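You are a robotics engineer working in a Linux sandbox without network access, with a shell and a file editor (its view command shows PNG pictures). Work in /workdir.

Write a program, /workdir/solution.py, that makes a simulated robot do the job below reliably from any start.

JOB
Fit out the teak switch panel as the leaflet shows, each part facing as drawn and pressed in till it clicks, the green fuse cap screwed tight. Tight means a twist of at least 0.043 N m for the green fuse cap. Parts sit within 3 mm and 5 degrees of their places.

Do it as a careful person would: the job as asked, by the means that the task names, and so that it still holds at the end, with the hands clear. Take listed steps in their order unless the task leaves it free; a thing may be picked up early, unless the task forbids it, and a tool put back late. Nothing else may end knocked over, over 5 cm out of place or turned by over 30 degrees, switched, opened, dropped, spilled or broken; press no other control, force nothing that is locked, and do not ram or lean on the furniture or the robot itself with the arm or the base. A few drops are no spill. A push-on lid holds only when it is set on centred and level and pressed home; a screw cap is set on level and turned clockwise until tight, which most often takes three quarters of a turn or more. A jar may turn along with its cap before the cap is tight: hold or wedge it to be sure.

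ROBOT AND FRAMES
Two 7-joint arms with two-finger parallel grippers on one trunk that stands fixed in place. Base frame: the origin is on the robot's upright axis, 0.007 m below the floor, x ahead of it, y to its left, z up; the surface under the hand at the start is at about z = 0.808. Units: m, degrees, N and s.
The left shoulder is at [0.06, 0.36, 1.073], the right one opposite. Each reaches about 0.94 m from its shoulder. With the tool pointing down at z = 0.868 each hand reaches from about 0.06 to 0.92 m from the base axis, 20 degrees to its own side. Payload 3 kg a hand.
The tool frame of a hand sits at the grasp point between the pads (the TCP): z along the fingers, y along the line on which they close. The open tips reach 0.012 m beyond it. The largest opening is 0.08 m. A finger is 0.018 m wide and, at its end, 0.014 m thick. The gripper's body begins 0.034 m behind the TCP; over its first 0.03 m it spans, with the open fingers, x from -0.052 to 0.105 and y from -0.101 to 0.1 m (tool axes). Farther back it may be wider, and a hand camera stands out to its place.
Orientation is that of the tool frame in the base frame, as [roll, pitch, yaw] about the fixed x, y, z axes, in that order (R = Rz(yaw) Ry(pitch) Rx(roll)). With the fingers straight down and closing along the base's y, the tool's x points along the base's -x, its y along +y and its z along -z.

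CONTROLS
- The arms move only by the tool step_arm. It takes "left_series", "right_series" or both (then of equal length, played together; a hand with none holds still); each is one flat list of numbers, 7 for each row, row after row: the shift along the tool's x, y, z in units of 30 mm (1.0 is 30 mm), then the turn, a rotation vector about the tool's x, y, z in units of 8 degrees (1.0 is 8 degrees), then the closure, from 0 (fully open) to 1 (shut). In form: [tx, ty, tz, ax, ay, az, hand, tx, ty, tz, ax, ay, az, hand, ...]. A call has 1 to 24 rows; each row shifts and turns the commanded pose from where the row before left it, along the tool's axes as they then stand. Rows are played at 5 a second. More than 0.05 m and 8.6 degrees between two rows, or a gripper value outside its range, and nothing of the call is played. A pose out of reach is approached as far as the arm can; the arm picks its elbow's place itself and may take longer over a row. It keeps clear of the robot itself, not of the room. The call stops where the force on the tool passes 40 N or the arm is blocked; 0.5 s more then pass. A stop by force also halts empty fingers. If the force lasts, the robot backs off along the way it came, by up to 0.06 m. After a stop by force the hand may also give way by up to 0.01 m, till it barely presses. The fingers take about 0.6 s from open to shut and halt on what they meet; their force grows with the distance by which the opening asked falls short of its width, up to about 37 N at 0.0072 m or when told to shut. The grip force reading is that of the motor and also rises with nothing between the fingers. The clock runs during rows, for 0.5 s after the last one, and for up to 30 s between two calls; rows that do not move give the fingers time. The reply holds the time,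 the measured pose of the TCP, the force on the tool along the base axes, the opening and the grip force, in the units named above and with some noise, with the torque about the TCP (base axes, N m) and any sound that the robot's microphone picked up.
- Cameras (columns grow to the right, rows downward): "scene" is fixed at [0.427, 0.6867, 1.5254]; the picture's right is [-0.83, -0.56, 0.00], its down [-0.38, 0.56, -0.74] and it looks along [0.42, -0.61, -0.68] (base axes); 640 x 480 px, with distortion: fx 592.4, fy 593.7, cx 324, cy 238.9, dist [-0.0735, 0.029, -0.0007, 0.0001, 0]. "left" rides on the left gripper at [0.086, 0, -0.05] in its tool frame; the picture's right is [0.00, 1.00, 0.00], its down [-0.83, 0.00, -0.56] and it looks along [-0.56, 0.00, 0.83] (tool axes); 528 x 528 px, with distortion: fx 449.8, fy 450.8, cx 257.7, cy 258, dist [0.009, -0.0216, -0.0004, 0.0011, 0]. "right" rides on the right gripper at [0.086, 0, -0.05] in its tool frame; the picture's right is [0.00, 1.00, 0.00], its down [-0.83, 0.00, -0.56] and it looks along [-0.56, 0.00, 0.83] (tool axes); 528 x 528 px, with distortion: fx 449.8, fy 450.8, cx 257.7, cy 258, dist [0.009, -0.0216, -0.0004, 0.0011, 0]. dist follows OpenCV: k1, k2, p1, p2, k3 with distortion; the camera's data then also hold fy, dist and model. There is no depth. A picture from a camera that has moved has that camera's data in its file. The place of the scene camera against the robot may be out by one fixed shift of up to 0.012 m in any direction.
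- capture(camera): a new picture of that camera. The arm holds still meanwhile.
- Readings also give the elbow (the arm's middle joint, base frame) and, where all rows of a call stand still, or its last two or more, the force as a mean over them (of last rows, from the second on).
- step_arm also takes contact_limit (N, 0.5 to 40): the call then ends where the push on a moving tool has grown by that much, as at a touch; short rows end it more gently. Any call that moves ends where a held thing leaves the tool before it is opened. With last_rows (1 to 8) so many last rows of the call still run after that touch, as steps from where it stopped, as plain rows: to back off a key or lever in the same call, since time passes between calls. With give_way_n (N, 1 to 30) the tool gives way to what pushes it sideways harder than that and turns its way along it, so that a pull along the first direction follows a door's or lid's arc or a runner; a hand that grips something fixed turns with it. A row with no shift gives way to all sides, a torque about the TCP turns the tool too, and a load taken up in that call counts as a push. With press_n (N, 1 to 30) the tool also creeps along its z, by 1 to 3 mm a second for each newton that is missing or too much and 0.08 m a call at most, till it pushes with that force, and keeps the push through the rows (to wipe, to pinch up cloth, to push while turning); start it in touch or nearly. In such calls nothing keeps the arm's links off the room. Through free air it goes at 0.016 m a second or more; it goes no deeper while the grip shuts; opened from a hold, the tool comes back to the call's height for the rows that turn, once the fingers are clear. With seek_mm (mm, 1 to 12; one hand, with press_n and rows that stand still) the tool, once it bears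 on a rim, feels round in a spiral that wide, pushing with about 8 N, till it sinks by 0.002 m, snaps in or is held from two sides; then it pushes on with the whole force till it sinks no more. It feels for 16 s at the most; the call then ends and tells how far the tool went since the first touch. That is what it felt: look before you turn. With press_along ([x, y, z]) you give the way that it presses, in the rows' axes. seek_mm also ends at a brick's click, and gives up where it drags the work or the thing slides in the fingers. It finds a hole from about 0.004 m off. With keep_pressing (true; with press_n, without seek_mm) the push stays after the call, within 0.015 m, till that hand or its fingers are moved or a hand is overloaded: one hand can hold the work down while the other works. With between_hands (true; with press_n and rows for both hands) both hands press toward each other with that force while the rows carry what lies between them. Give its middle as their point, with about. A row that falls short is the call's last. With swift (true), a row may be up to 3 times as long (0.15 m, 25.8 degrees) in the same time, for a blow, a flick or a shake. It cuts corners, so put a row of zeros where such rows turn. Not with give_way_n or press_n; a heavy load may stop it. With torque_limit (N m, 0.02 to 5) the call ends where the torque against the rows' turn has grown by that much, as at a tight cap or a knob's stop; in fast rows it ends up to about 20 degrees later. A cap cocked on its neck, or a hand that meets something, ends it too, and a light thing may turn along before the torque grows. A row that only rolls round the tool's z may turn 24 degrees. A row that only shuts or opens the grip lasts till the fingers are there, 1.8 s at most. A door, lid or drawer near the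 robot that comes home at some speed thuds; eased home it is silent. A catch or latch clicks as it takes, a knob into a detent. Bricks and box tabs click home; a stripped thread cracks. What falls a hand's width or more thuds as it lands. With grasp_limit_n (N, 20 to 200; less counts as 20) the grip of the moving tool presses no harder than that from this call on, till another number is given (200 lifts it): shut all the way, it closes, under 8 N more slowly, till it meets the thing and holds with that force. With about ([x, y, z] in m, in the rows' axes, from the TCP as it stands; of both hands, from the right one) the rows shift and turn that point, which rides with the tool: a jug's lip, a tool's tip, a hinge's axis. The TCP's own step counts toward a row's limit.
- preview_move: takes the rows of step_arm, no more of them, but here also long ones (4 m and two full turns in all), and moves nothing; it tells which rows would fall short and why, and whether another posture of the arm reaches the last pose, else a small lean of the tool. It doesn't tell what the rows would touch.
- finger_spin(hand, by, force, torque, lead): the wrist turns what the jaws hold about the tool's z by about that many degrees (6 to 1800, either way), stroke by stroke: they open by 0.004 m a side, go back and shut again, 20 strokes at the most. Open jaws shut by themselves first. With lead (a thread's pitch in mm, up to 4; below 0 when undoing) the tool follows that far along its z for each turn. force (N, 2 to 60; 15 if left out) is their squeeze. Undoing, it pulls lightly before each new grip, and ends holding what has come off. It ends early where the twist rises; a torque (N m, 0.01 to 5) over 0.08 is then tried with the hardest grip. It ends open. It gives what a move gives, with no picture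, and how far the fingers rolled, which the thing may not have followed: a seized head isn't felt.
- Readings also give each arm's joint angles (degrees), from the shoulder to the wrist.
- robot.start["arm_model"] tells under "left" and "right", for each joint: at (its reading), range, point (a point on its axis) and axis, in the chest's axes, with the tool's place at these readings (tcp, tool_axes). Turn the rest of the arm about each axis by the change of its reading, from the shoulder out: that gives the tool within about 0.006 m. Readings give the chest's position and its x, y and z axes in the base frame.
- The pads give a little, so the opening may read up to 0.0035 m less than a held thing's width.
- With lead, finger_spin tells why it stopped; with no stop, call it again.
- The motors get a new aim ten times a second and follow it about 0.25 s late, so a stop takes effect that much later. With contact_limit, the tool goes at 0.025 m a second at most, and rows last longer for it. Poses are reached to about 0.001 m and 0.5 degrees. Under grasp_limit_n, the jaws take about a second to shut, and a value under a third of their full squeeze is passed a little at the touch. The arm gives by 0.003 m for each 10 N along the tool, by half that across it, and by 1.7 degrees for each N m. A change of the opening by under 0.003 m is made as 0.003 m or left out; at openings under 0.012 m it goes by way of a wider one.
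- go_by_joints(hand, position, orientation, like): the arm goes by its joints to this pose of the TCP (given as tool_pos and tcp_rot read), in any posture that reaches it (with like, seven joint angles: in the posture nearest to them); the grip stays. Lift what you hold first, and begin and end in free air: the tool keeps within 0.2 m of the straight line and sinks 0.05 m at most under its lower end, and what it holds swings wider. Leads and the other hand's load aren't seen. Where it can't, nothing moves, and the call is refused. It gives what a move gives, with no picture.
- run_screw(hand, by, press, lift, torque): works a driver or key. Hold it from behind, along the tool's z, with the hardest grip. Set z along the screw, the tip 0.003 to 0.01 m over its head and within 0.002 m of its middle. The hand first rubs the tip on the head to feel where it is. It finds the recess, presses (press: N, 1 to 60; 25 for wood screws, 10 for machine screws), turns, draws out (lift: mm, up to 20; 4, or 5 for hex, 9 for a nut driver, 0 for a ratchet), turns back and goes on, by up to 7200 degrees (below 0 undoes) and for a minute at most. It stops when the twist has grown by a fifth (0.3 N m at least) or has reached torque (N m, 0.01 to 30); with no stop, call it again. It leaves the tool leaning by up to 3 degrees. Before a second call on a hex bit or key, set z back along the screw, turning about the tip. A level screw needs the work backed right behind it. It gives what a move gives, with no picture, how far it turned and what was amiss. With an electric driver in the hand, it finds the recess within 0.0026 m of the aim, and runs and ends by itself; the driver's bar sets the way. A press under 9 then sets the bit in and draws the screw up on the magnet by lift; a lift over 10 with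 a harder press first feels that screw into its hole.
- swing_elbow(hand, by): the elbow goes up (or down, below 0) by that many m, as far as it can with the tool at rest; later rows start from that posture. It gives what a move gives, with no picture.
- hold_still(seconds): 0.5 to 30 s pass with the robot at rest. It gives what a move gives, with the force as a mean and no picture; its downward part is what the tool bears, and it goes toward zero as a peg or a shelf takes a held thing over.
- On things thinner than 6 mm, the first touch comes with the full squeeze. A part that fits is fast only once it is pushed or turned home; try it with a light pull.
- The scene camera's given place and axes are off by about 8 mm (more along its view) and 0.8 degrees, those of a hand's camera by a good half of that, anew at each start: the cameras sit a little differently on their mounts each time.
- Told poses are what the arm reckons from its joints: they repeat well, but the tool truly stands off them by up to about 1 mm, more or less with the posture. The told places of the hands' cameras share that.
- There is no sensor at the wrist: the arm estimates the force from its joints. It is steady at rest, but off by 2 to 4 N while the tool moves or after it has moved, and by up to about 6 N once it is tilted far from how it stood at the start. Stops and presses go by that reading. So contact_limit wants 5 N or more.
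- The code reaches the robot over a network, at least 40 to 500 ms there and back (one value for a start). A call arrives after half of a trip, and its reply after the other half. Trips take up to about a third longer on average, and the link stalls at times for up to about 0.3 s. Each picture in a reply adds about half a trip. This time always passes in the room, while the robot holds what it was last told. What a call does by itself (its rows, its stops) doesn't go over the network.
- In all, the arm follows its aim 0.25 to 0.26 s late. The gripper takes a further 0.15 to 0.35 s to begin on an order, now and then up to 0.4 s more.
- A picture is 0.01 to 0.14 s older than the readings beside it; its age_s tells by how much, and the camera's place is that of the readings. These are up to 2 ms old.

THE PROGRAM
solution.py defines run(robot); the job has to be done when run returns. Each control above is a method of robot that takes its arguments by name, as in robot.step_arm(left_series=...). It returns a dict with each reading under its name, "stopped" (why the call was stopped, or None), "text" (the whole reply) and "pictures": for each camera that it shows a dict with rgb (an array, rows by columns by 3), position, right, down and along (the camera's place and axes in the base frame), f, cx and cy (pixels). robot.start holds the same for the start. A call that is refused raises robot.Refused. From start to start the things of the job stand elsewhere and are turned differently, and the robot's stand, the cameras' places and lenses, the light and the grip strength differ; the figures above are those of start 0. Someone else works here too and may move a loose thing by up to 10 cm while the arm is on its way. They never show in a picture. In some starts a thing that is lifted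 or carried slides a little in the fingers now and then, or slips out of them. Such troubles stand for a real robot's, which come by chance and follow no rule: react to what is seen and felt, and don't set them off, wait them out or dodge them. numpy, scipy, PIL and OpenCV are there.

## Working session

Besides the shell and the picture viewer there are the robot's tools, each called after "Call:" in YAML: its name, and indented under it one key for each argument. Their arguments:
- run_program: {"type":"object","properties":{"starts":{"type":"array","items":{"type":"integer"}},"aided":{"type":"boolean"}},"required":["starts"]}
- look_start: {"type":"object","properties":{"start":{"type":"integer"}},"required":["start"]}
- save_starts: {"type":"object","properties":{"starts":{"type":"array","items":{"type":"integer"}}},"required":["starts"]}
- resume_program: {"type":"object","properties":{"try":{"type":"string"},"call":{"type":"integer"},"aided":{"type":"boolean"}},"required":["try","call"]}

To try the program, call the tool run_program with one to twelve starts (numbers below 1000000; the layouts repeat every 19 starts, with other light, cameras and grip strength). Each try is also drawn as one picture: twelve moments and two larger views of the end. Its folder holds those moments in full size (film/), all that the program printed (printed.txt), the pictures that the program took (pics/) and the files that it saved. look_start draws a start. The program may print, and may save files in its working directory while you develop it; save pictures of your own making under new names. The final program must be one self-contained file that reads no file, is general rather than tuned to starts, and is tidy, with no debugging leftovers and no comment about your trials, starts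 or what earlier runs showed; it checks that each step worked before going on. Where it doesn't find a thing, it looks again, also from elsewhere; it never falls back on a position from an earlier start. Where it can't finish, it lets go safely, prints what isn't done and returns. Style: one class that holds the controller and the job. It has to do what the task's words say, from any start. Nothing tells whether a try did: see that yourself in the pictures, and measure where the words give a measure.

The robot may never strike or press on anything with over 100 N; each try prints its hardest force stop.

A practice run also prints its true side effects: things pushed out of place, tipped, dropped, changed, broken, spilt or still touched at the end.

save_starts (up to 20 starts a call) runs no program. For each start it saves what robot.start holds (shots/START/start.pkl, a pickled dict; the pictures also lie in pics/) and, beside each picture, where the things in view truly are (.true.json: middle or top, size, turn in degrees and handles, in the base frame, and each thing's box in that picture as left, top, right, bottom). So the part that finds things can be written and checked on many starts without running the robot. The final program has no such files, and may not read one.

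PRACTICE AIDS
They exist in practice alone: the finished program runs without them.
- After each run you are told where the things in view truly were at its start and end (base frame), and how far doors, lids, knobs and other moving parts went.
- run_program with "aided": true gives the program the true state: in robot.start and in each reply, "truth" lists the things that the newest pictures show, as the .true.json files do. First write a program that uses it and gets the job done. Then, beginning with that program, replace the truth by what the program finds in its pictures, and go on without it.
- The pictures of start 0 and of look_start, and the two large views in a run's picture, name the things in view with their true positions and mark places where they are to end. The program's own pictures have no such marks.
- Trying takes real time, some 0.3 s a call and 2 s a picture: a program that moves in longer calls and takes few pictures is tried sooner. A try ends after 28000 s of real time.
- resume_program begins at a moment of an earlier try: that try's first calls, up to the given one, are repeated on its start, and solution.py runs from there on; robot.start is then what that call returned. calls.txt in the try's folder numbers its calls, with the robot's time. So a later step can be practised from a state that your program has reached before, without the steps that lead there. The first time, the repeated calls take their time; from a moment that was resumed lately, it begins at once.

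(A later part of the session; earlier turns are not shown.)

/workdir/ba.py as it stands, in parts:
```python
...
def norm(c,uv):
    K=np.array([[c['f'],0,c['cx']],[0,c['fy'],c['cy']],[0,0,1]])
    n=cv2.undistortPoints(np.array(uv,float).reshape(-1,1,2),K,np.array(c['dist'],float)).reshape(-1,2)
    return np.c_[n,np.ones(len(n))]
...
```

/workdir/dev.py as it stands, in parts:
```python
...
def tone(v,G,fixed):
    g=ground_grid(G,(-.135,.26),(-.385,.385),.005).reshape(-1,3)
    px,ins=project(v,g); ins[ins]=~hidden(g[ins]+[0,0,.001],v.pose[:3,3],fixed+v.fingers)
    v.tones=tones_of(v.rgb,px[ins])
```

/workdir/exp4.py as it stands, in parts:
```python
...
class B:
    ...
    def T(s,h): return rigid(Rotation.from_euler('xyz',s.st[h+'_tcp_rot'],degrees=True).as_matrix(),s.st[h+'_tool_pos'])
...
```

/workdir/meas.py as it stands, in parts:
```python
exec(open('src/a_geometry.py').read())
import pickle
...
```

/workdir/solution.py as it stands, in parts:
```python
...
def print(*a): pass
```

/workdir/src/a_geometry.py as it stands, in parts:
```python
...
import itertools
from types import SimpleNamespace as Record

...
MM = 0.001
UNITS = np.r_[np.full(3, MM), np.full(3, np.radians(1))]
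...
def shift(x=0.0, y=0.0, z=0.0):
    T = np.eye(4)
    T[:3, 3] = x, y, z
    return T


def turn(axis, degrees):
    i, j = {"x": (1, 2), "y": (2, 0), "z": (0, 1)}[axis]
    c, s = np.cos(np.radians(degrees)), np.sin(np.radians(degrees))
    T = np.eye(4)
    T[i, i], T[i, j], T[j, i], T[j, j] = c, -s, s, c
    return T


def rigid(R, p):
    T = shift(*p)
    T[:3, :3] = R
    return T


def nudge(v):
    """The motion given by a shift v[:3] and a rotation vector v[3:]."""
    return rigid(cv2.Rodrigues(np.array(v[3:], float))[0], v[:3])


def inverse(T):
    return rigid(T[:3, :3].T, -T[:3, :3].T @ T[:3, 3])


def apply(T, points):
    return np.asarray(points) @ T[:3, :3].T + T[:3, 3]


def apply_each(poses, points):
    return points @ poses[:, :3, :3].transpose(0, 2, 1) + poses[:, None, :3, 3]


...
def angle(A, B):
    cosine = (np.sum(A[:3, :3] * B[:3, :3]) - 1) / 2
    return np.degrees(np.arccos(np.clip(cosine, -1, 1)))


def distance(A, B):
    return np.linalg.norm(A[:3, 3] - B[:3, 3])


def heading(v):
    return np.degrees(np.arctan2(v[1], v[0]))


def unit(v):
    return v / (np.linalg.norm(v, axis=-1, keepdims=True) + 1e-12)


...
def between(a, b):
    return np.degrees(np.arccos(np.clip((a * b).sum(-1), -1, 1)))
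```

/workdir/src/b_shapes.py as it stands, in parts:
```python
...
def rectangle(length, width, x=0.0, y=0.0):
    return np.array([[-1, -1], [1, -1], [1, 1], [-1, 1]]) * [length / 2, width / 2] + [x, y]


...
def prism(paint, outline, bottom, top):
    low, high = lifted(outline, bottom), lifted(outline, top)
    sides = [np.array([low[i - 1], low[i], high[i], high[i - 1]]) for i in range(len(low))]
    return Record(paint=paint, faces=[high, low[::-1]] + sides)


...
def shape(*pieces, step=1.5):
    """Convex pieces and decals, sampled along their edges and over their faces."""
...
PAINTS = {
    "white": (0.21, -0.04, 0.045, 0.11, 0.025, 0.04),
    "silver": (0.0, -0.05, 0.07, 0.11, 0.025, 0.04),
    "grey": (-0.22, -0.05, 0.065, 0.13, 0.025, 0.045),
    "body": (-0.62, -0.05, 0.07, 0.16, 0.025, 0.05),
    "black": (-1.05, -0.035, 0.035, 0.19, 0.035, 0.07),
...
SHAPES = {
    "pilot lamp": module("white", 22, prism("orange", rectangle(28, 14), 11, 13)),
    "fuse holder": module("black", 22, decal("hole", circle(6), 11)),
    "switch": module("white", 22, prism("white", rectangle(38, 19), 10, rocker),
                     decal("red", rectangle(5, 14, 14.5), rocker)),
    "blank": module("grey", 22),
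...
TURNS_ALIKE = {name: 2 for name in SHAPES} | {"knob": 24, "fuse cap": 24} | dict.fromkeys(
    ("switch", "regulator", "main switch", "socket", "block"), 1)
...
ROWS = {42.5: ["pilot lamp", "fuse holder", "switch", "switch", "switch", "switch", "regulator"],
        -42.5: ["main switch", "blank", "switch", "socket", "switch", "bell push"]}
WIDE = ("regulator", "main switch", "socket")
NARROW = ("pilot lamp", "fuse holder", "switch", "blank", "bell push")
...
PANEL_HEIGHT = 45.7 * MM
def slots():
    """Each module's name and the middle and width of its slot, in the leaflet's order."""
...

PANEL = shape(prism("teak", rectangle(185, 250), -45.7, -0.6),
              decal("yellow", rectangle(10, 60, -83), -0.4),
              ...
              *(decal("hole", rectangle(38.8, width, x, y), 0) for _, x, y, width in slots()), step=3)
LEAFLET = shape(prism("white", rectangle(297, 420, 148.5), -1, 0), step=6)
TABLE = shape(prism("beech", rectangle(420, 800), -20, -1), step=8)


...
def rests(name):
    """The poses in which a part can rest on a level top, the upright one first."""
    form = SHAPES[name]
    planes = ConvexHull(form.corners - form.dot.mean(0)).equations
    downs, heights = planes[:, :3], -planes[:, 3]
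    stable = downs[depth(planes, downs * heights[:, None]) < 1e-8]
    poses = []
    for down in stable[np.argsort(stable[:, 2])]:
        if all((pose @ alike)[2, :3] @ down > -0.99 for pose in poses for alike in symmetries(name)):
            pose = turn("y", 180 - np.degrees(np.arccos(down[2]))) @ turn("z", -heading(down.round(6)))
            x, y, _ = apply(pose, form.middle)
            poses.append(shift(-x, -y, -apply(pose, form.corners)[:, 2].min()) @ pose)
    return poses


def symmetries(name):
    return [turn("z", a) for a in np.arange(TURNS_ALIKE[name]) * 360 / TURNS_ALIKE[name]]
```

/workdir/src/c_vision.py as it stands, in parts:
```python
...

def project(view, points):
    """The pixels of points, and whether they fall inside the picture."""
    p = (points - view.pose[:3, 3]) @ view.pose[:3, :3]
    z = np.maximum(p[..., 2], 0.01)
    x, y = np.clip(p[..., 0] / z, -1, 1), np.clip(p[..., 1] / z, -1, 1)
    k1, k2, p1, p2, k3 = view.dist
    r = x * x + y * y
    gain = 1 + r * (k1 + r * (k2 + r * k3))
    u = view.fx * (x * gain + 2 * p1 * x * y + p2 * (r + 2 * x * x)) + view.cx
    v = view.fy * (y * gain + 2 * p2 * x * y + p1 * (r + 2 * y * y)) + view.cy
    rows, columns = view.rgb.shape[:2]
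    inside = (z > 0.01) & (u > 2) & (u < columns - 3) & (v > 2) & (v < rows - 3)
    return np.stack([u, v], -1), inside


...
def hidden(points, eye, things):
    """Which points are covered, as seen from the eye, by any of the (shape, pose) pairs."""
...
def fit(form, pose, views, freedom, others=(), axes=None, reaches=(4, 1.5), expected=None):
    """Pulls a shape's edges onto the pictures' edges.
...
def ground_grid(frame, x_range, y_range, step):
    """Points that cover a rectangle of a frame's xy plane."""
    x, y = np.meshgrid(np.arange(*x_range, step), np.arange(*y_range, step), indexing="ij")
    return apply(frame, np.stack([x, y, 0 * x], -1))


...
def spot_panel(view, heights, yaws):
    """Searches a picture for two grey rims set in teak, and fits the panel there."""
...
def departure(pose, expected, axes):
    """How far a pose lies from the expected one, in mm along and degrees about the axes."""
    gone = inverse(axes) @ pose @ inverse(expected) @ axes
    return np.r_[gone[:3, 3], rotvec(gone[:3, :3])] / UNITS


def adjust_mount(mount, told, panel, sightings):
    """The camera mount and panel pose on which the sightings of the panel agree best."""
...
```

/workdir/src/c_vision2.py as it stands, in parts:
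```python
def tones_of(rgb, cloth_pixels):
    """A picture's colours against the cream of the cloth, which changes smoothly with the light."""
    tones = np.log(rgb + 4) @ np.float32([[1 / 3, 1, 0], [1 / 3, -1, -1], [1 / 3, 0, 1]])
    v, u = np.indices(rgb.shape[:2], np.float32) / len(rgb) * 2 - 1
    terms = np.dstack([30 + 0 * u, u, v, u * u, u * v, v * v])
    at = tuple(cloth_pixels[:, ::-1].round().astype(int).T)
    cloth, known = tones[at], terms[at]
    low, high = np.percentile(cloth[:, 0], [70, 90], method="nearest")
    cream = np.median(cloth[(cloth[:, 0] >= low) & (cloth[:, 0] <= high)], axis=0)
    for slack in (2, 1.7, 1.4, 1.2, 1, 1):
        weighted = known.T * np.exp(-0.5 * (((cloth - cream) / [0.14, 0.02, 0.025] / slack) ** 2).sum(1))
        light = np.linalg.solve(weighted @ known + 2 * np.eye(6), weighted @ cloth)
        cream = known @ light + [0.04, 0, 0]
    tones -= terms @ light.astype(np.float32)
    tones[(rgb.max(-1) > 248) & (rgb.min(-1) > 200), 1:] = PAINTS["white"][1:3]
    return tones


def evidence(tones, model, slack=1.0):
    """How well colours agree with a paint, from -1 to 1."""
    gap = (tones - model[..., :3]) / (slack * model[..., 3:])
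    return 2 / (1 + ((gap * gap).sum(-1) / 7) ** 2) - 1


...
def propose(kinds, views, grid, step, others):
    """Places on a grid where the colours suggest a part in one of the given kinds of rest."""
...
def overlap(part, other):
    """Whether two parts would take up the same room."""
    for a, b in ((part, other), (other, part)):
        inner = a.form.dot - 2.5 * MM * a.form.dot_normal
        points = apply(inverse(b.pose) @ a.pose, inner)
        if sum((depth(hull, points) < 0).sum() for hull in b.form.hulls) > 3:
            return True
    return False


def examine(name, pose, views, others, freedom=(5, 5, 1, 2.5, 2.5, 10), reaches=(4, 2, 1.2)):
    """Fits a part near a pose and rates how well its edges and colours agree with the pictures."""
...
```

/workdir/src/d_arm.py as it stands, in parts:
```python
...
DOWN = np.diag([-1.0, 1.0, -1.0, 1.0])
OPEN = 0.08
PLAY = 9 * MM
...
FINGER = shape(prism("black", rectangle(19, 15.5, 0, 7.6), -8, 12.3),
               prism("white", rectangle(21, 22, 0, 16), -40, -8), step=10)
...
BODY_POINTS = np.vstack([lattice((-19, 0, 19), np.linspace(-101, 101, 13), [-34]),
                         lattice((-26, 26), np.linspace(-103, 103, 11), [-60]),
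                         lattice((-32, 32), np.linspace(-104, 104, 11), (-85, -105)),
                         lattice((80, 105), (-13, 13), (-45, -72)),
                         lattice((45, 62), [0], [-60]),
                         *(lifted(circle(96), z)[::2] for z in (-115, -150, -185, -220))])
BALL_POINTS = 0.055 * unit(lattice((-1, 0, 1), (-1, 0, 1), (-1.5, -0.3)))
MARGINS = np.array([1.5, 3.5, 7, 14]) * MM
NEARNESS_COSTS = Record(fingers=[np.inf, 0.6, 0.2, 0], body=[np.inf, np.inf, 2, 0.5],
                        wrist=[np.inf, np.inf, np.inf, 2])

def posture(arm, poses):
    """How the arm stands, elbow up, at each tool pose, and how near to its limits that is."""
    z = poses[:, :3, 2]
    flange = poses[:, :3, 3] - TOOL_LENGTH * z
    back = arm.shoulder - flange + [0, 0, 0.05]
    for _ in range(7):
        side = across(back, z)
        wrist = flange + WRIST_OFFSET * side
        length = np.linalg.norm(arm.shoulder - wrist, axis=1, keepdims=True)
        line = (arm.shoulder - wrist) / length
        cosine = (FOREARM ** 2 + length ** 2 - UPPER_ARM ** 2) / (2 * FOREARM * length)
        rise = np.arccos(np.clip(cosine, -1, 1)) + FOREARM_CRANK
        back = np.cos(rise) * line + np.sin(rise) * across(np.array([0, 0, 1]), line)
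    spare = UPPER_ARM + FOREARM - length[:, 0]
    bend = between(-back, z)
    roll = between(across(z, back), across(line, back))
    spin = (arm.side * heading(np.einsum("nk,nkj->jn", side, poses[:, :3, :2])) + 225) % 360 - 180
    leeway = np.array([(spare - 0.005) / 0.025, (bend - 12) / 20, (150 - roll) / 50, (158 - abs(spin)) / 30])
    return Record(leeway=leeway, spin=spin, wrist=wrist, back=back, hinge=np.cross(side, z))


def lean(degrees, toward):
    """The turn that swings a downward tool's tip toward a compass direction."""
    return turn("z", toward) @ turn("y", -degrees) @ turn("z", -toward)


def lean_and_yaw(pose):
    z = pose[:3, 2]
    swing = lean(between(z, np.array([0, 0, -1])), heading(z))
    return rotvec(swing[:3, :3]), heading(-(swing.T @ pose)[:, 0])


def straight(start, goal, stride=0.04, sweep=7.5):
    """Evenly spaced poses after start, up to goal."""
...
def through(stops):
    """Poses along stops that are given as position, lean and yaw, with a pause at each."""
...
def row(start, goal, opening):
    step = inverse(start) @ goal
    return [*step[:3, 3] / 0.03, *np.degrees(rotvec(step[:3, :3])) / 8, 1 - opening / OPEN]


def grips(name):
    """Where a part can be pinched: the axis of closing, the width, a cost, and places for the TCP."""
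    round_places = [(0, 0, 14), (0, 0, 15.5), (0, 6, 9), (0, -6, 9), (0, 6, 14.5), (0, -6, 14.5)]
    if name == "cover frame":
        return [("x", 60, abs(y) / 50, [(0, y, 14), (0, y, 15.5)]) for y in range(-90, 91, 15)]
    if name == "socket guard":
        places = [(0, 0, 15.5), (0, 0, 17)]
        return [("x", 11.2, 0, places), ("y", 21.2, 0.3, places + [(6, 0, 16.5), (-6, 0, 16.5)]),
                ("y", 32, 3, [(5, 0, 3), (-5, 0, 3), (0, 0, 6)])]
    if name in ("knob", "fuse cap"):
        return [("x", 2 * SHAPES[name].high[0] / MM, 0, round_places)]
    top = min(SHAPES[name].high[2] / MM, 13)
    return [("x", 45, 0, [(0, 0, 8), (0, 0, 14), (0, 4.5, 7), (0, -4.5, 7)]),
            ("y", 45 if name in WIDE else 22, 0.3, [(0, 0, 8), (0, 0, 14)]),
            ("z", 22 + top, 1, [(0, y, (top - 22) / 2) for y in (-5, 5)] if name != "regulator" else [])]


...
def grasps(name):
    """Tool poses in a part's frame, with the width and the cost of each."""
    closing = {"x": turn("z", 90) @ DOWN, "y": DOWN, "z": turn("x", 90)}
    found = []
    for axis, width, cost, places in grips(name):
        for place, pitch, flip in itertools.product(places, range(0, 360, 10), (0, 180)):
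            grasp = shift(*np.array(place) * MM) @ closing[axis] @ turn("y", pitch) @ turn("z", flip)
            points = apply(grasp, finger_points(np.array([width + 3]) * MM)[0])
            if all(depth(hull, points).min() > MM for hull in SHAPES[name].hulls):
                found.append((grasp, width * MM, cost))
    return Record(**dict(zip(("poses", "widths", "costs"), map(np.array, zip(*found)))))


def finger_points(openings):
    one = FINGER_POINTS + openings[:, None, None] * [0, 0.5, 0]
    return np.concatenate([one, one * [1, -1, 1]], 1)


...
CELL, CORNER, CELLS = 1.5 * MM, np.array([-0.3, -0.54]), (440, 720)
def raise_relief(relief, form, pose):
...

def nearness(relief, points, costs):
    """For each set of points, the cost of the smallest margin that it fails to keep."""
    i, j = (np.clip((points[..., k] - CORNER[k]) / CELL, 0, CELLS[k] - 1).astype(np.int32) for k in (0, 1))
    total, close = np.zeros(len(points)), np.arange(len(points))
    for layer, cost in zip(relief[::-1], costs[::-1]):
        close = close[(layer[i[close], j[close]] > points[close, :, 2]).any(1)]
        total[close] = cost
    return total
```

```bash
cd /workdir && sed -i 's/SHAPES\[name\].high\[2\] \/ MM, 13)/SHAPES[name].high[2] \/ MM, 13.5)/; s/points).min() > MM for hull/points).min() > 0.5 * MM for hull/' src/d_arm.py && python - <<'E'
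s=open('src/b_shapes.py').read()
s=s.replace('''PANEL = shape(''','''def seats():
    """Where each part goes on the panel, in the leaflet's order.

    A part meets the rim when it is entry over its seat, and may be let go from loose on.
    """
    places = {}
    for name, x, y, _ in slots():
        places[name] = shift(x * MM, y * MM)
        yield Record(name=name, place=places[name], entry=22 * MM, loose=14 * MM)
    for x in ROWS:
        yield Record(name="cover frame", place=shift(x * MM), entry=11 * MM, loose=0)
    for name, under, x, entry in (("socket guard", "socket", -5.5, 8), ("knob", "regulator", 0, 9),
                                  ("fuse cap", "fuse holder", 0, 8)):
        yield Record(name=name, place=places[under] @ shift(x * MM, 0, 11 * MM), entry=entry * MM, loose=0)


BLOCK_HOLES = {"fuse cap": shift(), "socket guard": shift(50 * MM) @ turn("z", 90)}
PANEL = shape(''')
open('src/b_shapes.py','w').write(s)
s=open('src/c_vision2.py').read()
s+='''def convincing(part):
    return part.support > 0.3 and part.colour + 2 * part.support > 1.1 and part.sight > 100


def lookalikes(name, pose):
    """The parts and poses that a part at a pose can be taken for, itself among them."""
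    if name in NARROW + WIDE:
        family, step = (NARROW, 180) if name in NARROW else (WIDE, 90)
        return [(other, pose @ turn("z", a)) for other in family for a in range(0, 360 // TURNS_ALIKE[other], step)]
    if name == "fuse cap" and abs(pose[2, 2]) < 0.8:
        head = shift(*apply(pose, [0, 0, 8 * MM]))
        return [(name, head @ turn("z", a) @ inverse(head) @ pose) for a in range(0, 360, 30)]
    return [(name, pose)]


def identify(part, views, others):
    """The best of a part's lookalikes; its odds tell how near each name came to that."""
    options = [examine(name, pose, views, others, (2, 2, 1, 2, 2, 8), (2, 1.2))
               for name, pose in lookalikes(part.name, part.pose)]
    options.sort(key=lambda option: option.merit)
    best = options[-1]
    best.odds = {option.name: (option.merit - best.merit) / (best.sight + 1) for option in options}
    return best


'''
open('src/c_vision2.py','w').write(s)
E
cat > src/e_control.py <<'E'
class PanelFitter:
    """The robot's controller, what it has seen of the table, and the steps of the job.

    A step that does not work out raises RuntimeError.
    """

    def __init__(self, robot):
        self.robot, self.reply = robot, robot.start
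        self.arms = [self.new_arm("right", -1), self.new_arm("left", 1)]
        self.seats = list(seats())
        self.panel = self.table = self.leaflet = self.room = self.relief = None
        self.loose, self.fitted = [], []
        self.sounds = ""

    def new_arm(self, name, side):
        chest = rigid(np.transpose(self.reply["chest axes"]), self.reply["chest position"])
        arm = Record(name=name, side=side, shoulder=apply(chest, [0.06, 0.36 * side, 0]),
                     home=chest @ shift(0.4, 0.45 * side, 0.02) @ DOWN, opening=OPEN, held=None, light=None)
        arm.aim = self.tool(arm)
        arm.mount = arm.told_mount = inverse(arm.aim) @ camera_pose(self.reply["pictures"][name])
        return arm

    # Moving.

    def tool(self, arm):
        facing = Rotation.from_euler("xyz", self.reply[arm.name + "_tcp_rot"], degrees=True)
        return rigid(facing.as_matrix(), self.reply[arm.name + "_tool_pos"])

    def note(self, reply):
        self.reply = reply
        self.sounds += " ".join(line for line in reply["text"].splitlines() if line.startswith("heard"))

    def play(self, arm, poses, **options):
        """Takes the tool through poses, and tells whether it got there without a stop."""
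        for first in range(0, len(poses), 24):
            batch = [arm.aim, *poses[first:first + 24]]
            series = [float(v) for pair in zip(batch, batch[1:]) for v in row(*pair, arm.opening)]
            self.note(self.robot.step_arm(**{arm.name + "_series": series}, **options))
            arm.aim = self.tool(arm) if self.reply["stopped"] else batch[-1]
            if self.reply["stopped"]:
                return False
        return True

    def follow(self, arm, poses):
        """A move through free air."""
        goal = poses[-1]
        for _ in range(3):
            if not self.play(arm, [*poses, goal]):
                raise RuntimeError(f"the {arm.name} arm was stopped: {self.reply['stopped']}")
            if distance(self.tool(arm), goal) < 1.5 * MM and angle(self.tool(arm), goal) < 1.2:
                return
            arm.aim = self.tool(arm)
            poses = straight(arm.aim, goal)
        raise RuntimeError(f"the {arm.name} arm falls short of its aim")

    def steer(self, arm, goal, within=0.2 * MM):
        """Brings the tool to a pose near by as exactly as the joints' friction allows."""
        self.follow(arm, straight(arm.aim, goal, 8 * MM) + [goal] * 2)
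        for gain in (0, 0.6, 0.6, 0, 0.6):
            error = departure(goal, self.tool(arm), goal) * UNITS
            if np.linalg.norm(error * [1, 1, 1, 0.04, 0.04, 0.04]) < within:
                return
            self.play(arm, [goal @ nudge(gain * error) @ inverse(goal) @ arm.aim] * 3)

    def lift(self, arm, height):
        self.play(arm, straight(arm.aim, shift(z=height) @ arm.aim, 0.01))

    def set_grip(self, arm, opening):
        arm.opening = min(opening, OPEN)
        self.play(arm, [arm.aim] * 3)

    def travel(self, arm, goal):
        """Goes to a pose by the way that keeps best clear of the room and of the arm's limits."""
        for other in self.arms:
            if other is not arm and goal is not arm.home and distance(other.aim, other.home) > 0.02:
                self.travel(other, other.home)
        start, end = (np.r_[pose[:3, 3], *lean_and_yaw(pose)] for pose in (arm.aim, goal))
        yaw = start[6] + (end[6] - start[6] + 180) % 360 - 180
        load = None if arm.held is None else apply(inverse(arm.held.grasp), arm.held.form.edge[::4])
        best = Record(cost=np.inf)
        for detours in self.detours(arm, start, end):
            for end[6], stops in itertools.product((yaw, yaw - np.copysign(360, yaw - start[6])), detours):
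                poses = through([start, *(np.r_[s[:6], start[6] + s[6] * (end[6] - start[6])] for s in stops), end])
                opening = arm.opening if arm.held is None else arm.held.width
                costs = self.effort(arm, poses, np.full(len(poses), opening), load, moving=True)
                winding = abs(np.diff(posture(arm, poses).spin)).max() > 90
                cost = 0.05 * len(poses) + (costs - max(costs[0], costs[-1])).clip(0).sum() + 500 * winding
                if cost < best.cost:
                    best = Record(cost=cost, poses=poses)
            if best.cost < 5:
                break
        if best.cost > 400:
            raise RuntimeError(f"no clear way for the {arm.name} arm")
        self.follow(arm, best.poses)

    def detours(self, arm, start, end):
        """Stops to go by, plain ways first. Their yaw is given as a share of the whole turn."""
        def stop(near, z, inward, upright, share):
            place = near[:2] + inward * (np.array([0.58, 0.5 * (near[1] + 0.2 * arm.side)]) - near[:2])
            return np.r_[place, max(z, near[2]), near[3:6] * (1 - upright), share]

        heights = self.table[2, 3] + np.array([0.085, 0.125, 0.17, 0.23]) if self.panel else [0]
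        yield [[]] + [[stop(start, z, 0, 0, 0), stop(end, z, 0, 0, 1)] for z in heights]
        yield [[stop(start, z, 0, 0, 0), stop(start, z, *leaving, share), stop(end, z, *coming, 1 - share),
                stop(end, z, 0, 0, 1)]
               for z in heights[-3:] for share in (0, 0.3)
               for leaving, coming in itertools.product(((0, 1), (0.5, 0), (0.8, 1)), repeat=2)]

    def effort(self, arm, poses, openings, load=None, moving=False):
        """What tool poses cost in nearness to the arm's limits and to things; BARRED or more rules one out."""
        stance = posture(arm, poses)
        costs = ((1 - stance.leeway).clip(0) ** 2).sum(0) + 40 * (-stance.leeway).clip(0).sum(0)
        if self.panel is None:
            return costs
        back = inverse(self.table)
        poses = back @ poses
        centres = [stance.wrist + 0.05 * stance.hinge, stance.wrist - 0.05 * stance.hinge, stance.wrist]
        centres = apply(back, np.stack(centres, 1))[:, :, None]
        groups = [(lambda k: apply_each(poses[k], finger_points(openings[k])), "load" if moving else "fingers"),
                  (lambda k: apply_each(poses[k], BODY_POINTS), "wrist" if moving else "body"),
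                  (lambda k: (centres[k] + BALL_POINTS).reshape(len(k), 3 * len(BALL_POINTS), 3), "wrist")]
        if load is not None:
            groups.append((lambda k: apply_each(poses[k], load), "load"))
        for points, kind in groups:
            live = np.flatnonzero(moving | (costs < BARRED))
            costs[live] += nearness(self.relief, points(live), NEARNESS_COSTS[kind])
        return costs

    def map_out(self, *left_out):
        """Draws the relief of all things but those left out."""
        self.relief = self.room.copy()
        for part in self.loose + self.fitted:
            if not any(part is other for other in left_out):
                raise_relief(self.relief, part.form, inverse(self.table) @ part.pose)

E
cat > src/f_looking.py <<'E'
    # Looking.

    def things(self, *left_out):
        """Shapes and poses of what may stand in a camera's way."""
        standing = [self.panel, self.leaflet, *self.loose, *self.fitted]
        return [(thing.form, thing.pose) for thing in standing if not any(thing is t for t in left_out)]

    def look(self, arm):
        picture = self.robot.capture(camera=arm.name)["pictures"][arm.name]
        tool = camera_pose(picture) @ inverse(arm.told_mount)
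        jaw = shift(y=self.reply[arm.name + "_opening"] / 2)
        view = Record(tool=tool, pose=tool @ arm.mount, fx=picture["f"], fy=picture.get("fy", picture["f"]),
                      cx=picture["cx"], cy=picture["cy"], dist=picture.get("dist", [0] * 5), tones=None,
                      rgb=cv2.GaussianBlur(picture["rgb"].astype(np.float32), (0, 0), 0.7),
                      fingers=[(FINGER, tool @ turn("z", a) @ jaw) for a in (0, 180)])
        if self.panel:
            cloth = ground_grid(self.table, (-0.135, 0.26), (-0.385, 0.385), 4 * MM).reshape(-1, 3)
            pixels, inside = project(view, cloth)
            inside[inside] = ~hidden(cloth[inside], view.pose[:3, 3], self.things() + view.fingers)
            view.tones, arm.light = tones_of(view.rgb, pixels[inside], arm.light)
        return view

    def look_at(self, arm, point, facing, reach):
        """Takes a picture of a point, with the tool facing as asked or as near to that as is safe."""
        changes = list(itertools.product((0, 12, 24), range(0, 360, 45), range(-60, 61, 20), (1, 1.2, 1.5)))
        poses = []
        for tilt, toward, yaw, farther in changes:
            turned = lean(tilt, toward) @ turn("z", yaw) @ facing
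            poses.append(shift(*point - apply(turned @ arm.mount, [0, 0, reach * farther])) @ turned)
        arm.opening = OPEN
        costs = self.effort(arm, np.array(poses), np.full(len(poses), OPEN), moving=True)
        self.travel(arm, poses[np.argmin(costs + abs(np.array(changes)) @ [0.08, 0, 0.04, 4])])
        return self.look(arm)

    def set_panel(self, pose):
        """Takes the panel's pose, and with it that of the table, the leaflet and the walls."""
        self.panel = Record(form=PANEL, pose=pose)
        self.table = pose @ shift(z=-PANEL_HEIGHT)
        self.leaflet = Record(form=LEAFLET, pose=self.table @ LEAFLET_PLACE)
        self.room = room_relief()
        self.map_out()

    def find_panel(self):
        self.travel(self.arms[1], self.arms[1].home)
        for arm, (x, y) in itertools.product(self.arms, ((0.56, 0.03), (0.5, 0.25), (0.45, -0.05))):
            self.travel(arm, shift(x, y * arm.side, arm.shoulder[2] + 0.03) @ DOWN)
            found = spot_panel(self.look(arm), np.arange(0.79, 0.92, 0.012), range(-30, 31, 3))
            if found.support > 0.55:
                self.set_panel(shift(*found.pose[:3, 3]) @ turn("z", heading(found.pose[:, 0])))
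                return
        raise RuntimeError("the panel is not in sight")

    def calibrate(self, arm):
        """Measures how the hand's camera truly sits, from pictures of the panel from five sides."""
        pose, sightings = self.panel.pose, []
        toward = heading(pose[:3, 3] - arm.shoulder)
        for yaw, tilt in ((0, 20), (70, 8), (0, 0), (-70, 8), (-150, 30)):
            facing = lean(tilt, toward) @ turn("z", toward + arm.side * yaw) @ DOWN
            view = self.look_at(arm, apply(pose, [-0.015, 0, 0]), facing, 0.255)
            view.tones = None
            found = max(spot_panel(view, pose[2, 3] + np.arange(-3, 4) * 6 * MM, heading(pose[:, 0]) + np.r_[-1.5, 0, 1.5]),
                        fit(PANEL, pose, [view], (15, 15, 15, 1.5, 1.5, 4), axes=pose, reaches=(4, 2, 1.2)),
                        key=lambda result: result.support)
            if found.support > 0.6:
                doubt = np.linalg.inv(found.sharpness) + np.diag([0.3, 0.3, 0.3, 0.08, 0.08, 0.08]) ** 2
                weight = np.linalg.inv(np.linalg.cholesky(doubt))
                sightings.append((view.tool, inverse(view.pose) @ found.pose, weight))
                arm.mount, pose = adjust_mount(arm.mount, arm.told_mount, pose, sightings)
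        if len(sightings) < 3:
            raise RuntimeError(f"the {arm.name} camera does not make out the panel")
        return pose

    def survey(self):
        """Finds the loose parts in pictures of the whole table."""
        views, ahead = [], heading(self.table[:, 0])
        self.map_out()
        for arm in sorted(self.arms, key=lambda arm: -distance(arm.aim, arm.home)):
            for x, y, yaw, tilt in ((0.07, 0.29, -170, 32), (0.07, 0.27, -70, 12), (-0.07, 0.05, -30, -5),
                                    (0.15, 0.3, 0, 0), (0.05, 0.33, 60, 5), (-0.04, 0.3, 0, -15)):
                facing = lean(tilt, ahead) @ turn("z", ahead + arm.side * yaw) @ DOWN
                views.append(self.look_at(arm, apply(self.table, [x, y * arm.side, 0]), facing, 0.325))
        self.loose = []
        self.gather(views, ground_grid(self.table, (-0.17, 0.3), (-0.42, 0.42), 3 * MM))
        self.map_out()

    def missing(self):
        wanted = Counter(seat.name for seat in self.seats) + Counter(["block"])
        return wanted - Counter(part.name for part in self.loose + self.fitted)

    def gather(self, views, grid):
        """Adds the missing parts that the pictures show resting on a grid to the loose ones."""
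        kinds = [(name, rest) for name in self.missing() for rest in rests(name)]
        others = self.things()
        found = [examine(name, pose, views, others) for name, pose in propose(kinds, views, grid, 3 * MM, others)
                 if on_table(apply(inverse(self.table) @ pose, SHAPES[name].middle), 0)]
        new = []
        for part in sorted(filter(convincing, found), key=lambda part: -part.merit):
            if not any(overlap(part, other) for other in self.loose + self.fitted + new):
                new.append(part)
        for part in sorted(new, key=lambda part: -part.colour - 2 * part.support):
            kin = {name for name, _ in lookalikes(part.name, part.pose)}
            if kin & set(self.missing()):
                part = identify(part, views, others + [(p.form, p.pose) for p in new if p is not part])
                part.views = views
                self.loose.append(part)

    def review(self, view, part):
        """Refreshes a part's pose from a close picture, and makes sure that its neighbours are in place."""
        for other in self.loose:
            if other is not part and distance(other.pose, part.pose) < 0.15:
                seen = examine(other.name, other.pose, [view], self.things(other), (2, 2, 1, 2, 2, 3), (2,))
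                if seen.sight > 200 and seen.colour + 2 * seen.support < 0.5:
                    raise RuntimeError(f"the {other.name} is no longer where it was")
        seen = examine(part.name, part.pose, [view], self.things(part), (3, 3, 0.7, 1, 1, 4))
        if seen.colour + 2 * seen.support < 0.9:
            raise RuntimeError(f"the {part.name} is no longer where it was")
        part.pose = seen.pose

    def check_hold(self, arm, view):
        """Measures how the part sits in the fingers."""
        part = arm.held
        if self.reply[arm.name + "_opening"] < part.width - 6 * MM:
            raise RuntimeError(f"the {part.name} has left the fingers")
        seen = None
        for shifts, pitches in (([0], [0]), ((-4, 0, 4), (-12, 0, 12)), ((-8, 0, 8), range(-45, 46, 15))):
            for x, z, pitch in itertools.product(shifts, shifts, pitches):
                pose = view.tool @ shift(x * MM, 0, z * MM) @ turn("y", pitch) @ inverse(part.grasp)
                trial = fit(part.form, pose, [view], (3, 0.7, 3, 1, 5, 1), axes=view.tool, reaches=(3, 1.5, 0.7))
                if seen is None or trial.support > seen.support:
                    seen = trial
            if seen.support > 0.4:
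                break
        if seen.support < 0.25:
            raise RuntimeError(f"the {part.name} is not made out in the fingers")
        part.pose, part.grasp = seen.pose, inverse(seen.pose) @ view.tool

E
python - <<'E'
s=open('src/d_arm.py').read()
a=s.index('NEARNESS_COSTS'); b=s.index('def posture')
s=s[:a]+'''BARRED, HIT = 20, 500
NEARNESS_COSTS = {"fingers": (HIT, 0.6, 0.2, 0), "body": (HIT, HIT, 2, 0.5), "wrist": (HIT, HIT, BARRED, 2),
                  "load": (HIT, BARRED, 5, 1)}


'''+s[b:]
s=s.replace('''def nearness(''','''def on_table(points, border):
    return (abs(points[..., :2] - TABLE_MIDDLE) < TABLE_HALF - border).all(-1)


@functools.cache
def room_relief():
    """The table with the panel and the leaflet, the wall behind it and the cabinet on its right."""
    cells = (np.moveaxis(np.indices(CELLS), 0, -1) + 0.5) * CELL + CORNER
    relief = np.full((len(MARGINS), *CELLS), -0.05, np.float32)
    for layer, margin in zip(relief, MARGINS):
        layer[on_table(cells, -margin)] = margin
        layer[cells[..., 1] < margin - 0.44] = margin + 0.095
        layer[cells[..., 0] > 0.278 - margin] = 1
        layer[(cells[..., 0] > 0.23) & (abs(cells[..., 1]) < 0.21 + margin)] = 0.3
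    raise_relief(relief, PANEL, shift(z=PANEL_HEIGHT))
    raise_relief(relief, LEAFLET, LEAFLET_PLACE)
    return relief


def nearness(''')
open('src/d_arm.py','w').write(s)
s=open('src/b_shapes.py').read()
s=s.replace('''TABLE = shape(prism("beech", rectangle(420, 800), -20, -1), step=8)
''','''LEAFLET_PLACE = shift(0.132, 0, 0.005) @ turn("y", -70)
TABLE_MIDDLE, TABLE_HALF = np.array([0.0637, 0]), np.array([0.21, 0.4])
''').replace("-1, 0), step=6)","-1, 0), step=30)")
s=s.replace("    return poses\n\n\ndef symmetries","    return poses[:1] if name in (\"block\", \"cover frame\") else poses\n\n\ndef symmetries")
open('src/b_shapes.py','w').write(s)
s=open('src/c_vision.py').read()
s=s.replace('''def project(view''','''def camera_pose(picture):
    u, _, v = np.linalg.svd(np.transpose([picture["right"], picture["down"], picture["along"]]))
    return rigid(u @ v, picture["position"])


def project(view''',1)
open('src/c_vision.py','w').write(s)
s=open('src/c_vision2.py').read()
a=s.index('def tones_of'); b=s.index('def evidence')
s=s[:a]+'''def tones_of(rgb, cloth_pixels, cream):
    """A picture's colours against the cream of the cloth, which changes smoothly with the light.

    The cream's mean colour is given back too, to be used where too little of the cloth shows.
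    """
    tones = np.log(rgb + 4) @ np.float32([[1 / 3, 1, 0], [1 / 3, -1, -1], [1 / 3, 0, 1]])
    if len(cloth_pixels) < 800:
        tones -= cream
    else:
        v, u = np.indices(rgb.shape[:2], np.float32) / len(rgb) * 2 - 1
        terms = np.dstack([30 + 0 * u, u, v, u * u, u * v, v * v])
        at = tuple(cloth_pixels[:, ::-1].round().astype(int).T)
        cloth, known = tones[at], terms[at]
        low, high = np.percentile(cloth[:, 0], [70, 90], method="nearest")
        cream = np.median(cloth[(cloth[:, 0] >= low) & (cloth[:, 0] <= high)], axis=0)
        for slack in (2, 1.7, 1.4, 1.2, 1, 1):
            weighted = known.T * np.exp(-0.5 * (((cloth - cream) / [0.14, 0.02, 0.025] / slack) ** 2).sum(1))
            light = np.linalg.solve(weighted @ known + 2 * np.eye(6), weighted @ cloth)
            cream = known @ light + [0.04, 0, 0]
        tones -= terms @ light.astype(np.float32)
        cream = (known @ light).mean(0)
    tones[(rgb.max(-1) > 248) & (rgb.min(-1) > 200), 1:] = PAINTS["white"][1:3]
    return tones, cream


'''+s[b:]
s=s.replace('''    for a, b in ((part, other), (other, part)):
''','''    if distance(part.pose, other.pose) > part.form.radius + other.form.radius + 0.03:
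        return False
    for a, b in ((part, other), (other, part)):
''')
open('src/c_vision2.py','w').write(s)
s=open('src/a_geometry.py').read()
s=s.replace("from types","from collections import Counter\nfrom types")
open('src/a_geometry.py','w').write(s)
s=open('src/e_control.py').read()
s=s.replace("light=None","light=(5.1, 0.07, -0.17)")
open('src/e_control.py','w').write(s)
s=open('dev.py').read()
s=s.replace("v.tones=tones_of(v.rgb,px[ins])","v.tones=tones_of(v.rgb,px[ins],(5.1,.07,-.17))[0]")
open('dev.py','w').write(s)
E
cat > src/g_planning.py <<'E'
    # Planning.

    def stations(self, part):
        """Poses in which a part can be set down for a new grip, and what each costs."""
        names = [thing.name for thing in self.loose]
        found = []
        if part.name in BLOCK_HOLES and "block" in names:
            found.append((self.loose[names.index("block")].pose @ BLOCK_HOLES[part.name], 0))
        cells = (np.moveaxis(np.indices(CELLS), 0, -1) + 0.5) * CELL + CORNER
        free = (self.relief[0] < 3 * MM) & on_table(cells, 5 * MM) & (cells[..., 0] < 0.14)
        room = cv2.distanceTransform(free.astype(np.uint8), cv2.DIST_L2, 5) * CELL
        merit = np.minimum(room, 0.05) - 0.03 * cells[..., 0] - (room < 0.024)
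        for _ in range(8):
            spot = cells.reshape(-1, 2)[merit.argmax()]
            merit[np.linalg.norm(cells - spot, axis=-1) < 0.08] -= 0.5
            for rest in rests(part.name):
                if rest[2, 2] < -0.1 or part.name in NARROW + WIDE and abs(rest[2, 0]) > 0.5:
                    continue
                if part.name == "fuse cap" and rest[2, 2] > 0.1:
                    continue
                span = 360 // TURNS_ALIKE[part.name] if rest[2, 2] > 0.999 else 360
                poses = np.array([shift(*spot) @ turn("z", yaw) @ rest for yaw in range(0, span, 30)])
                points = apply_each(poses, part.form.edge[::4]) * [1, 1, 0] + [0, 0, 14.5 * MM]
                costs = nearness(self.relief, points, (HIT, HIT, HIT, 1)) + 2 * (part.name == "socket guard")
                costs += HIT * ~on_table(points, 0.012).all(1)
                found += [(self.table @ pose, cost) for pose, cost in zip(poses, costs) if cost < BARRED]
        return np.reshape([pose for pose, _ in found], (-1, 4, 4)), np.array([cost for _, cost in found])

    def holding_costs(self, name, places, holds):
        """The effort for each place, arm and grasp, and the tool pose, at the best of the part's like turns."""
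        alike = np.array(symmetries(name))
        costs = np.full((len(places), len(self.arms), len(alike), len(holds.poses)), np.inf)
        for place, cost in zip(places, costs):
            tools = (place @ alike)[:, None] @ holds.poses
            steep = (tools[..., 2, 2] < 0.02) & (tools[..., 2, 0] > -0.65) & (abs(tools[..., 2, 1]) < 0.35)
            for number, arm in enumerate(self.arms):
                if np.linalg.norm(place[:3, 3] - arm.shoulder) < 0.95 + SHAPES[name].radius and steep.any():
                    cost[number][steep] = self.effort(arm, tools[steep], holds.widths[steep.nonzero()[1]] + PLAY)
        return costs.min(2), alike[costs.argmin(2)]

    def plan(self, part, seat, holder=None):
        """The cheapest way to bring a part to its seat, with new grips on the way where they help.

        The result tells the arm, the grasp and its width, and where the part is to go first.
        """
        self.map_out(part)
        holds = grasps(part.name)
        if holder:
            holds = Record(poses=np.r_[holds.poses, [part.grasp]], widths=np.r_[holds.widths, part.width],
                           costs=np.r_[holds.costs, 0])
        places = np.array([part.pose, self.panel.pose @ seat.place @ shift(z=seat.loose)])
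        (first, last), turns = self.holding_costs(part.name, places, holds)
        if holder:
            first[:] = np.inf
            first[int(holder is self.arms[1]), -1] = 0
        first += holds.costs
        slant = between(-holds.poses[:, :3, 2], np.array([0, 0, 1]))
        sight = between(unit(holds.poses[:, :3, :3] @ self.arms[0].mount[:3, 3]), np.array([0, 0, 1]))
        options = (last + (slant / 45) ** 2 + ((sight - 60) / 10).clip(0) ** 2)[None]
        if (first + options).min() > 4:
            stations, fees = self.stations(part)
            there, more_turns = self.holding_costs(part.name, stations, holds)
            places, turns = np.r_[places, stations], np.r_[turns, more_turns]
            for _ in range(3):
                onward = (there + holds.costs + options.min(0))[..., :len(grasps(part.name).poses)]
                options = np.r_[options[:1], there + (onward.min((1, 2)) + fees + 3)[:, None, None]]
        totals = first + options
        place, arm, hold = np.unravel_index(totals.argmin(), totals.shape)
        return Record(cost=totals.min(), part=part, arm=self.arms[arm], width=holds.widths[hold], final=place == 0,
                      grasp=turns[0, arm, hold] @ holds.poses[hold], place=places[place + 1] @ turns[place + 1, arm, hold],
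                      tool=places[place + 1] @ turns[place + 1, arm, hold] @ holds.poses[hold])

E
cat > t_plan.py <<'E'
from dev import *
F=pickle.load(open('found.pkl','rb')); R=pickle.load(open('refined.pkl','rb')); CAL=pickle.load(open('cal.pkl','rb'))
def mkjob(n):
    J=PanelFitter(Record(start=pickle.load(open(f'shots/{n}/start.pkl','rb'))))
    J.set_panel(CAL[n]['right'][1])
    J.loose=[Record(name=k,form=SHAPES[k],pose=p) for k,p in F[n]]
    return J
def tl(T): return '%.0f%s'%(between(T[:3,2],np.array([0,0,-1])),'v' if T[2,0]<-.1 else '')
def go(n):
    J=mkjob(n); t=time.time(); o=[]
    for seat in J.seats:
        C=[p for p in J.loose if p.name==seat.name]
        if not C: o.append('NO '+seat.name); continue
        goal=J.panel.pose@seat.place
        C.sort(key=lambda p:p.pose[0,3]); r=None
        for p in C:
            q=J.plan(p,seat)
            if r is None or q.cost<r.cost: r=q
            if r.cost<8: break
        p=r.part; s=f'{seat.name[:6]} {r.cost:.0f}'+('!!!' if r.cost>14 else '')
        for k in range(4):
            if r.cost>100: break
            s+=f' {r.arm.name[0]}{r.width*1000:.0f}:{tl(p.pose@r.grasp)}>{tl(r.tool)}'
            if r.final: break
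            p.pose=r.place; r=J.plan(p,seat)
        if len(sys.argv)>1 or '!!!' in s: o.append(s+(' at %s'%(apply(inverse(J.table),p.pose[:3,3])[:2]*1000).round() if '!!!' in s else ''))
        J.loose=[x for x in J.loose if x is not p]; p.pose=goal; J.fitted.append(p)
    return f'{n} {time.time()-t:.0f}s: '+' | '.join(o)
if __name__=='__main__':
    from multiprocessing import Pool
    cv2.setNumThreads(1); ns=list(map(int,sys.argv[1:])) or range(19)
    print('\n'.join(Pool(2).map(go,ns,1)))
E
cat > t_det.py <<'E'
from dev import *
R=pickle.load(open('refined.pkl','rb'))
mid=lambda k,p:apply(p,SHAPES[k].middle)
def go(n):
    V,cal,tr=load(n); G,fixed=room(cal['right'][1]); t=time.time(); V=[V[3],V[13]]+V[6:11]+V[16:21]
    for v in V: tone(v,G,fixed)
    J=PanelFitter(Record(start=pickle.load(open(f'shots/{n}/start.pkl','rb')))); J.set_panel(cal['right'][1])
    J.gather(V,ground_grid(G,(-.17,.3),(-.42,.42),.003))
    txt=f'{n} {time.time()-t:.0f}s missing {dict(J.missing())} '
    for e in J.loose:
        good=any(k==e.name and np.linalg.norm(mid(k,p)-mid(k,e.pose))<.006 and min(angle(p@S,e.pose) for S in symmetries(k))<12 for k,p in R[n]) or e.name in('block','knob','socket guard')
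        if not good or e.colour+2*e.support<1.35: txt+=' [%s %s %.2f %.2f]'%('ok' if good else 'BAD',e.name,e.colour,e.support)
    return txt,[(e.name,e.pose) for e in J.loose]
if __name__=='__main__':
    from multiprocessing import Pool
    cv2.setNumThreads(1); ns=list(map(int,sys.argv[1:])) or range(19)
    r=Pool(2).map(go,ns,1); print('\n'.join(t for t,k in r))
    if len(ns)==19: pickle.dump({n:k for n,(t,k) in zip(ns,r)},open('found.pkl','wb'))
E
export OMP_NUM_THREADS=1; python t_det.py && python t_plan.py 3 8
```

```text
0 34s missing {} 
1 36s missing {} 
2 34s missing {} 
3 31s missing {} 
4 37s missing {} 
5 35s missing {} 
6 32s missing {'switch': 1} 
7 35s missing {'switch': 1} 
8 32s missing {} 
9 36s missing {}  [BAD fuse cap 0.57 0.52]
10 34s missing {} 
11 36s missing {} 
12 34s missing {} 
13 36s missing {} 
14 41s missing {}  [BAD fuse cap 0.62 0.66]
15 43s missing {} 
16 38s missing {} 
17 36s missing {'fuse holder': 1}  [BAD blank 0.41 0.53]
18 34s missing {} 
3 17s: pilot  30!!! r45:65>20v l45:20>20 at [-112.  248.] | fuse h 24!!! r45:24v>60 at [  87. -185.] | switch 6 r45:3>80 r45:20>20 | switch 3 r45:34v>50 | switch 4 l45:14v>70 r45:0>0 | switch 5 l45:24v>60 r45:20>20 | regula 4 l45:10v>10v r45:10>10 | main s 0 r45:0>0 | blank 4 l45:25v>60 | switch 28!!! r45:56>55 l45:55>30v l45:0>0 at [-91. 254.] | socket 0 r45:1>0 | switch 33!!! l45:63>20v r45:20>20 at [-91. 257.] | bell p 1 r45:88>0 | cover  2 r60:1>0 | cover  3 l60:0>0 | socket 0 r11:1>0 | knob 27!!! l26:39v>50 r26:41v>50 at [-84. 342.] | fuse c 70!!! r18:7>8 l18:41v>50 at [-89. 261.]
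8 11s: pilot  0 l45:0>0 | fuse h 7 r45:6>5 l45:25v>60 | switch 4 l45:5>80 l45:0>0 | switch 4 l45:55>30v l45:0>0 | switch 6 l45:14v>70 l45:0>0 | switch 4 l45:14v>70 l45:0>0 | regula 1 l45:30>30 | main s 1 r45:40>40 | blank 4 l45:45>40v l45:20>20 | switch 10 r45:34>35 r45:35v>50 | socket 0 r45:0>0 | switch 21!!! r45:84>0 at [ -77. -373.] | bell p 71!!! l36:60>60 l45:35v>50 at [-91. 342.] | cover  2 l60:0>0 | cover  3 r60:20>20 | socket 0 r11:1>0 | knob 28!!! l26:70>21v l26:41v>50 at [-95. 331.] | fuse c 60!!! r18:51>40v at [ -69. -306.]
```

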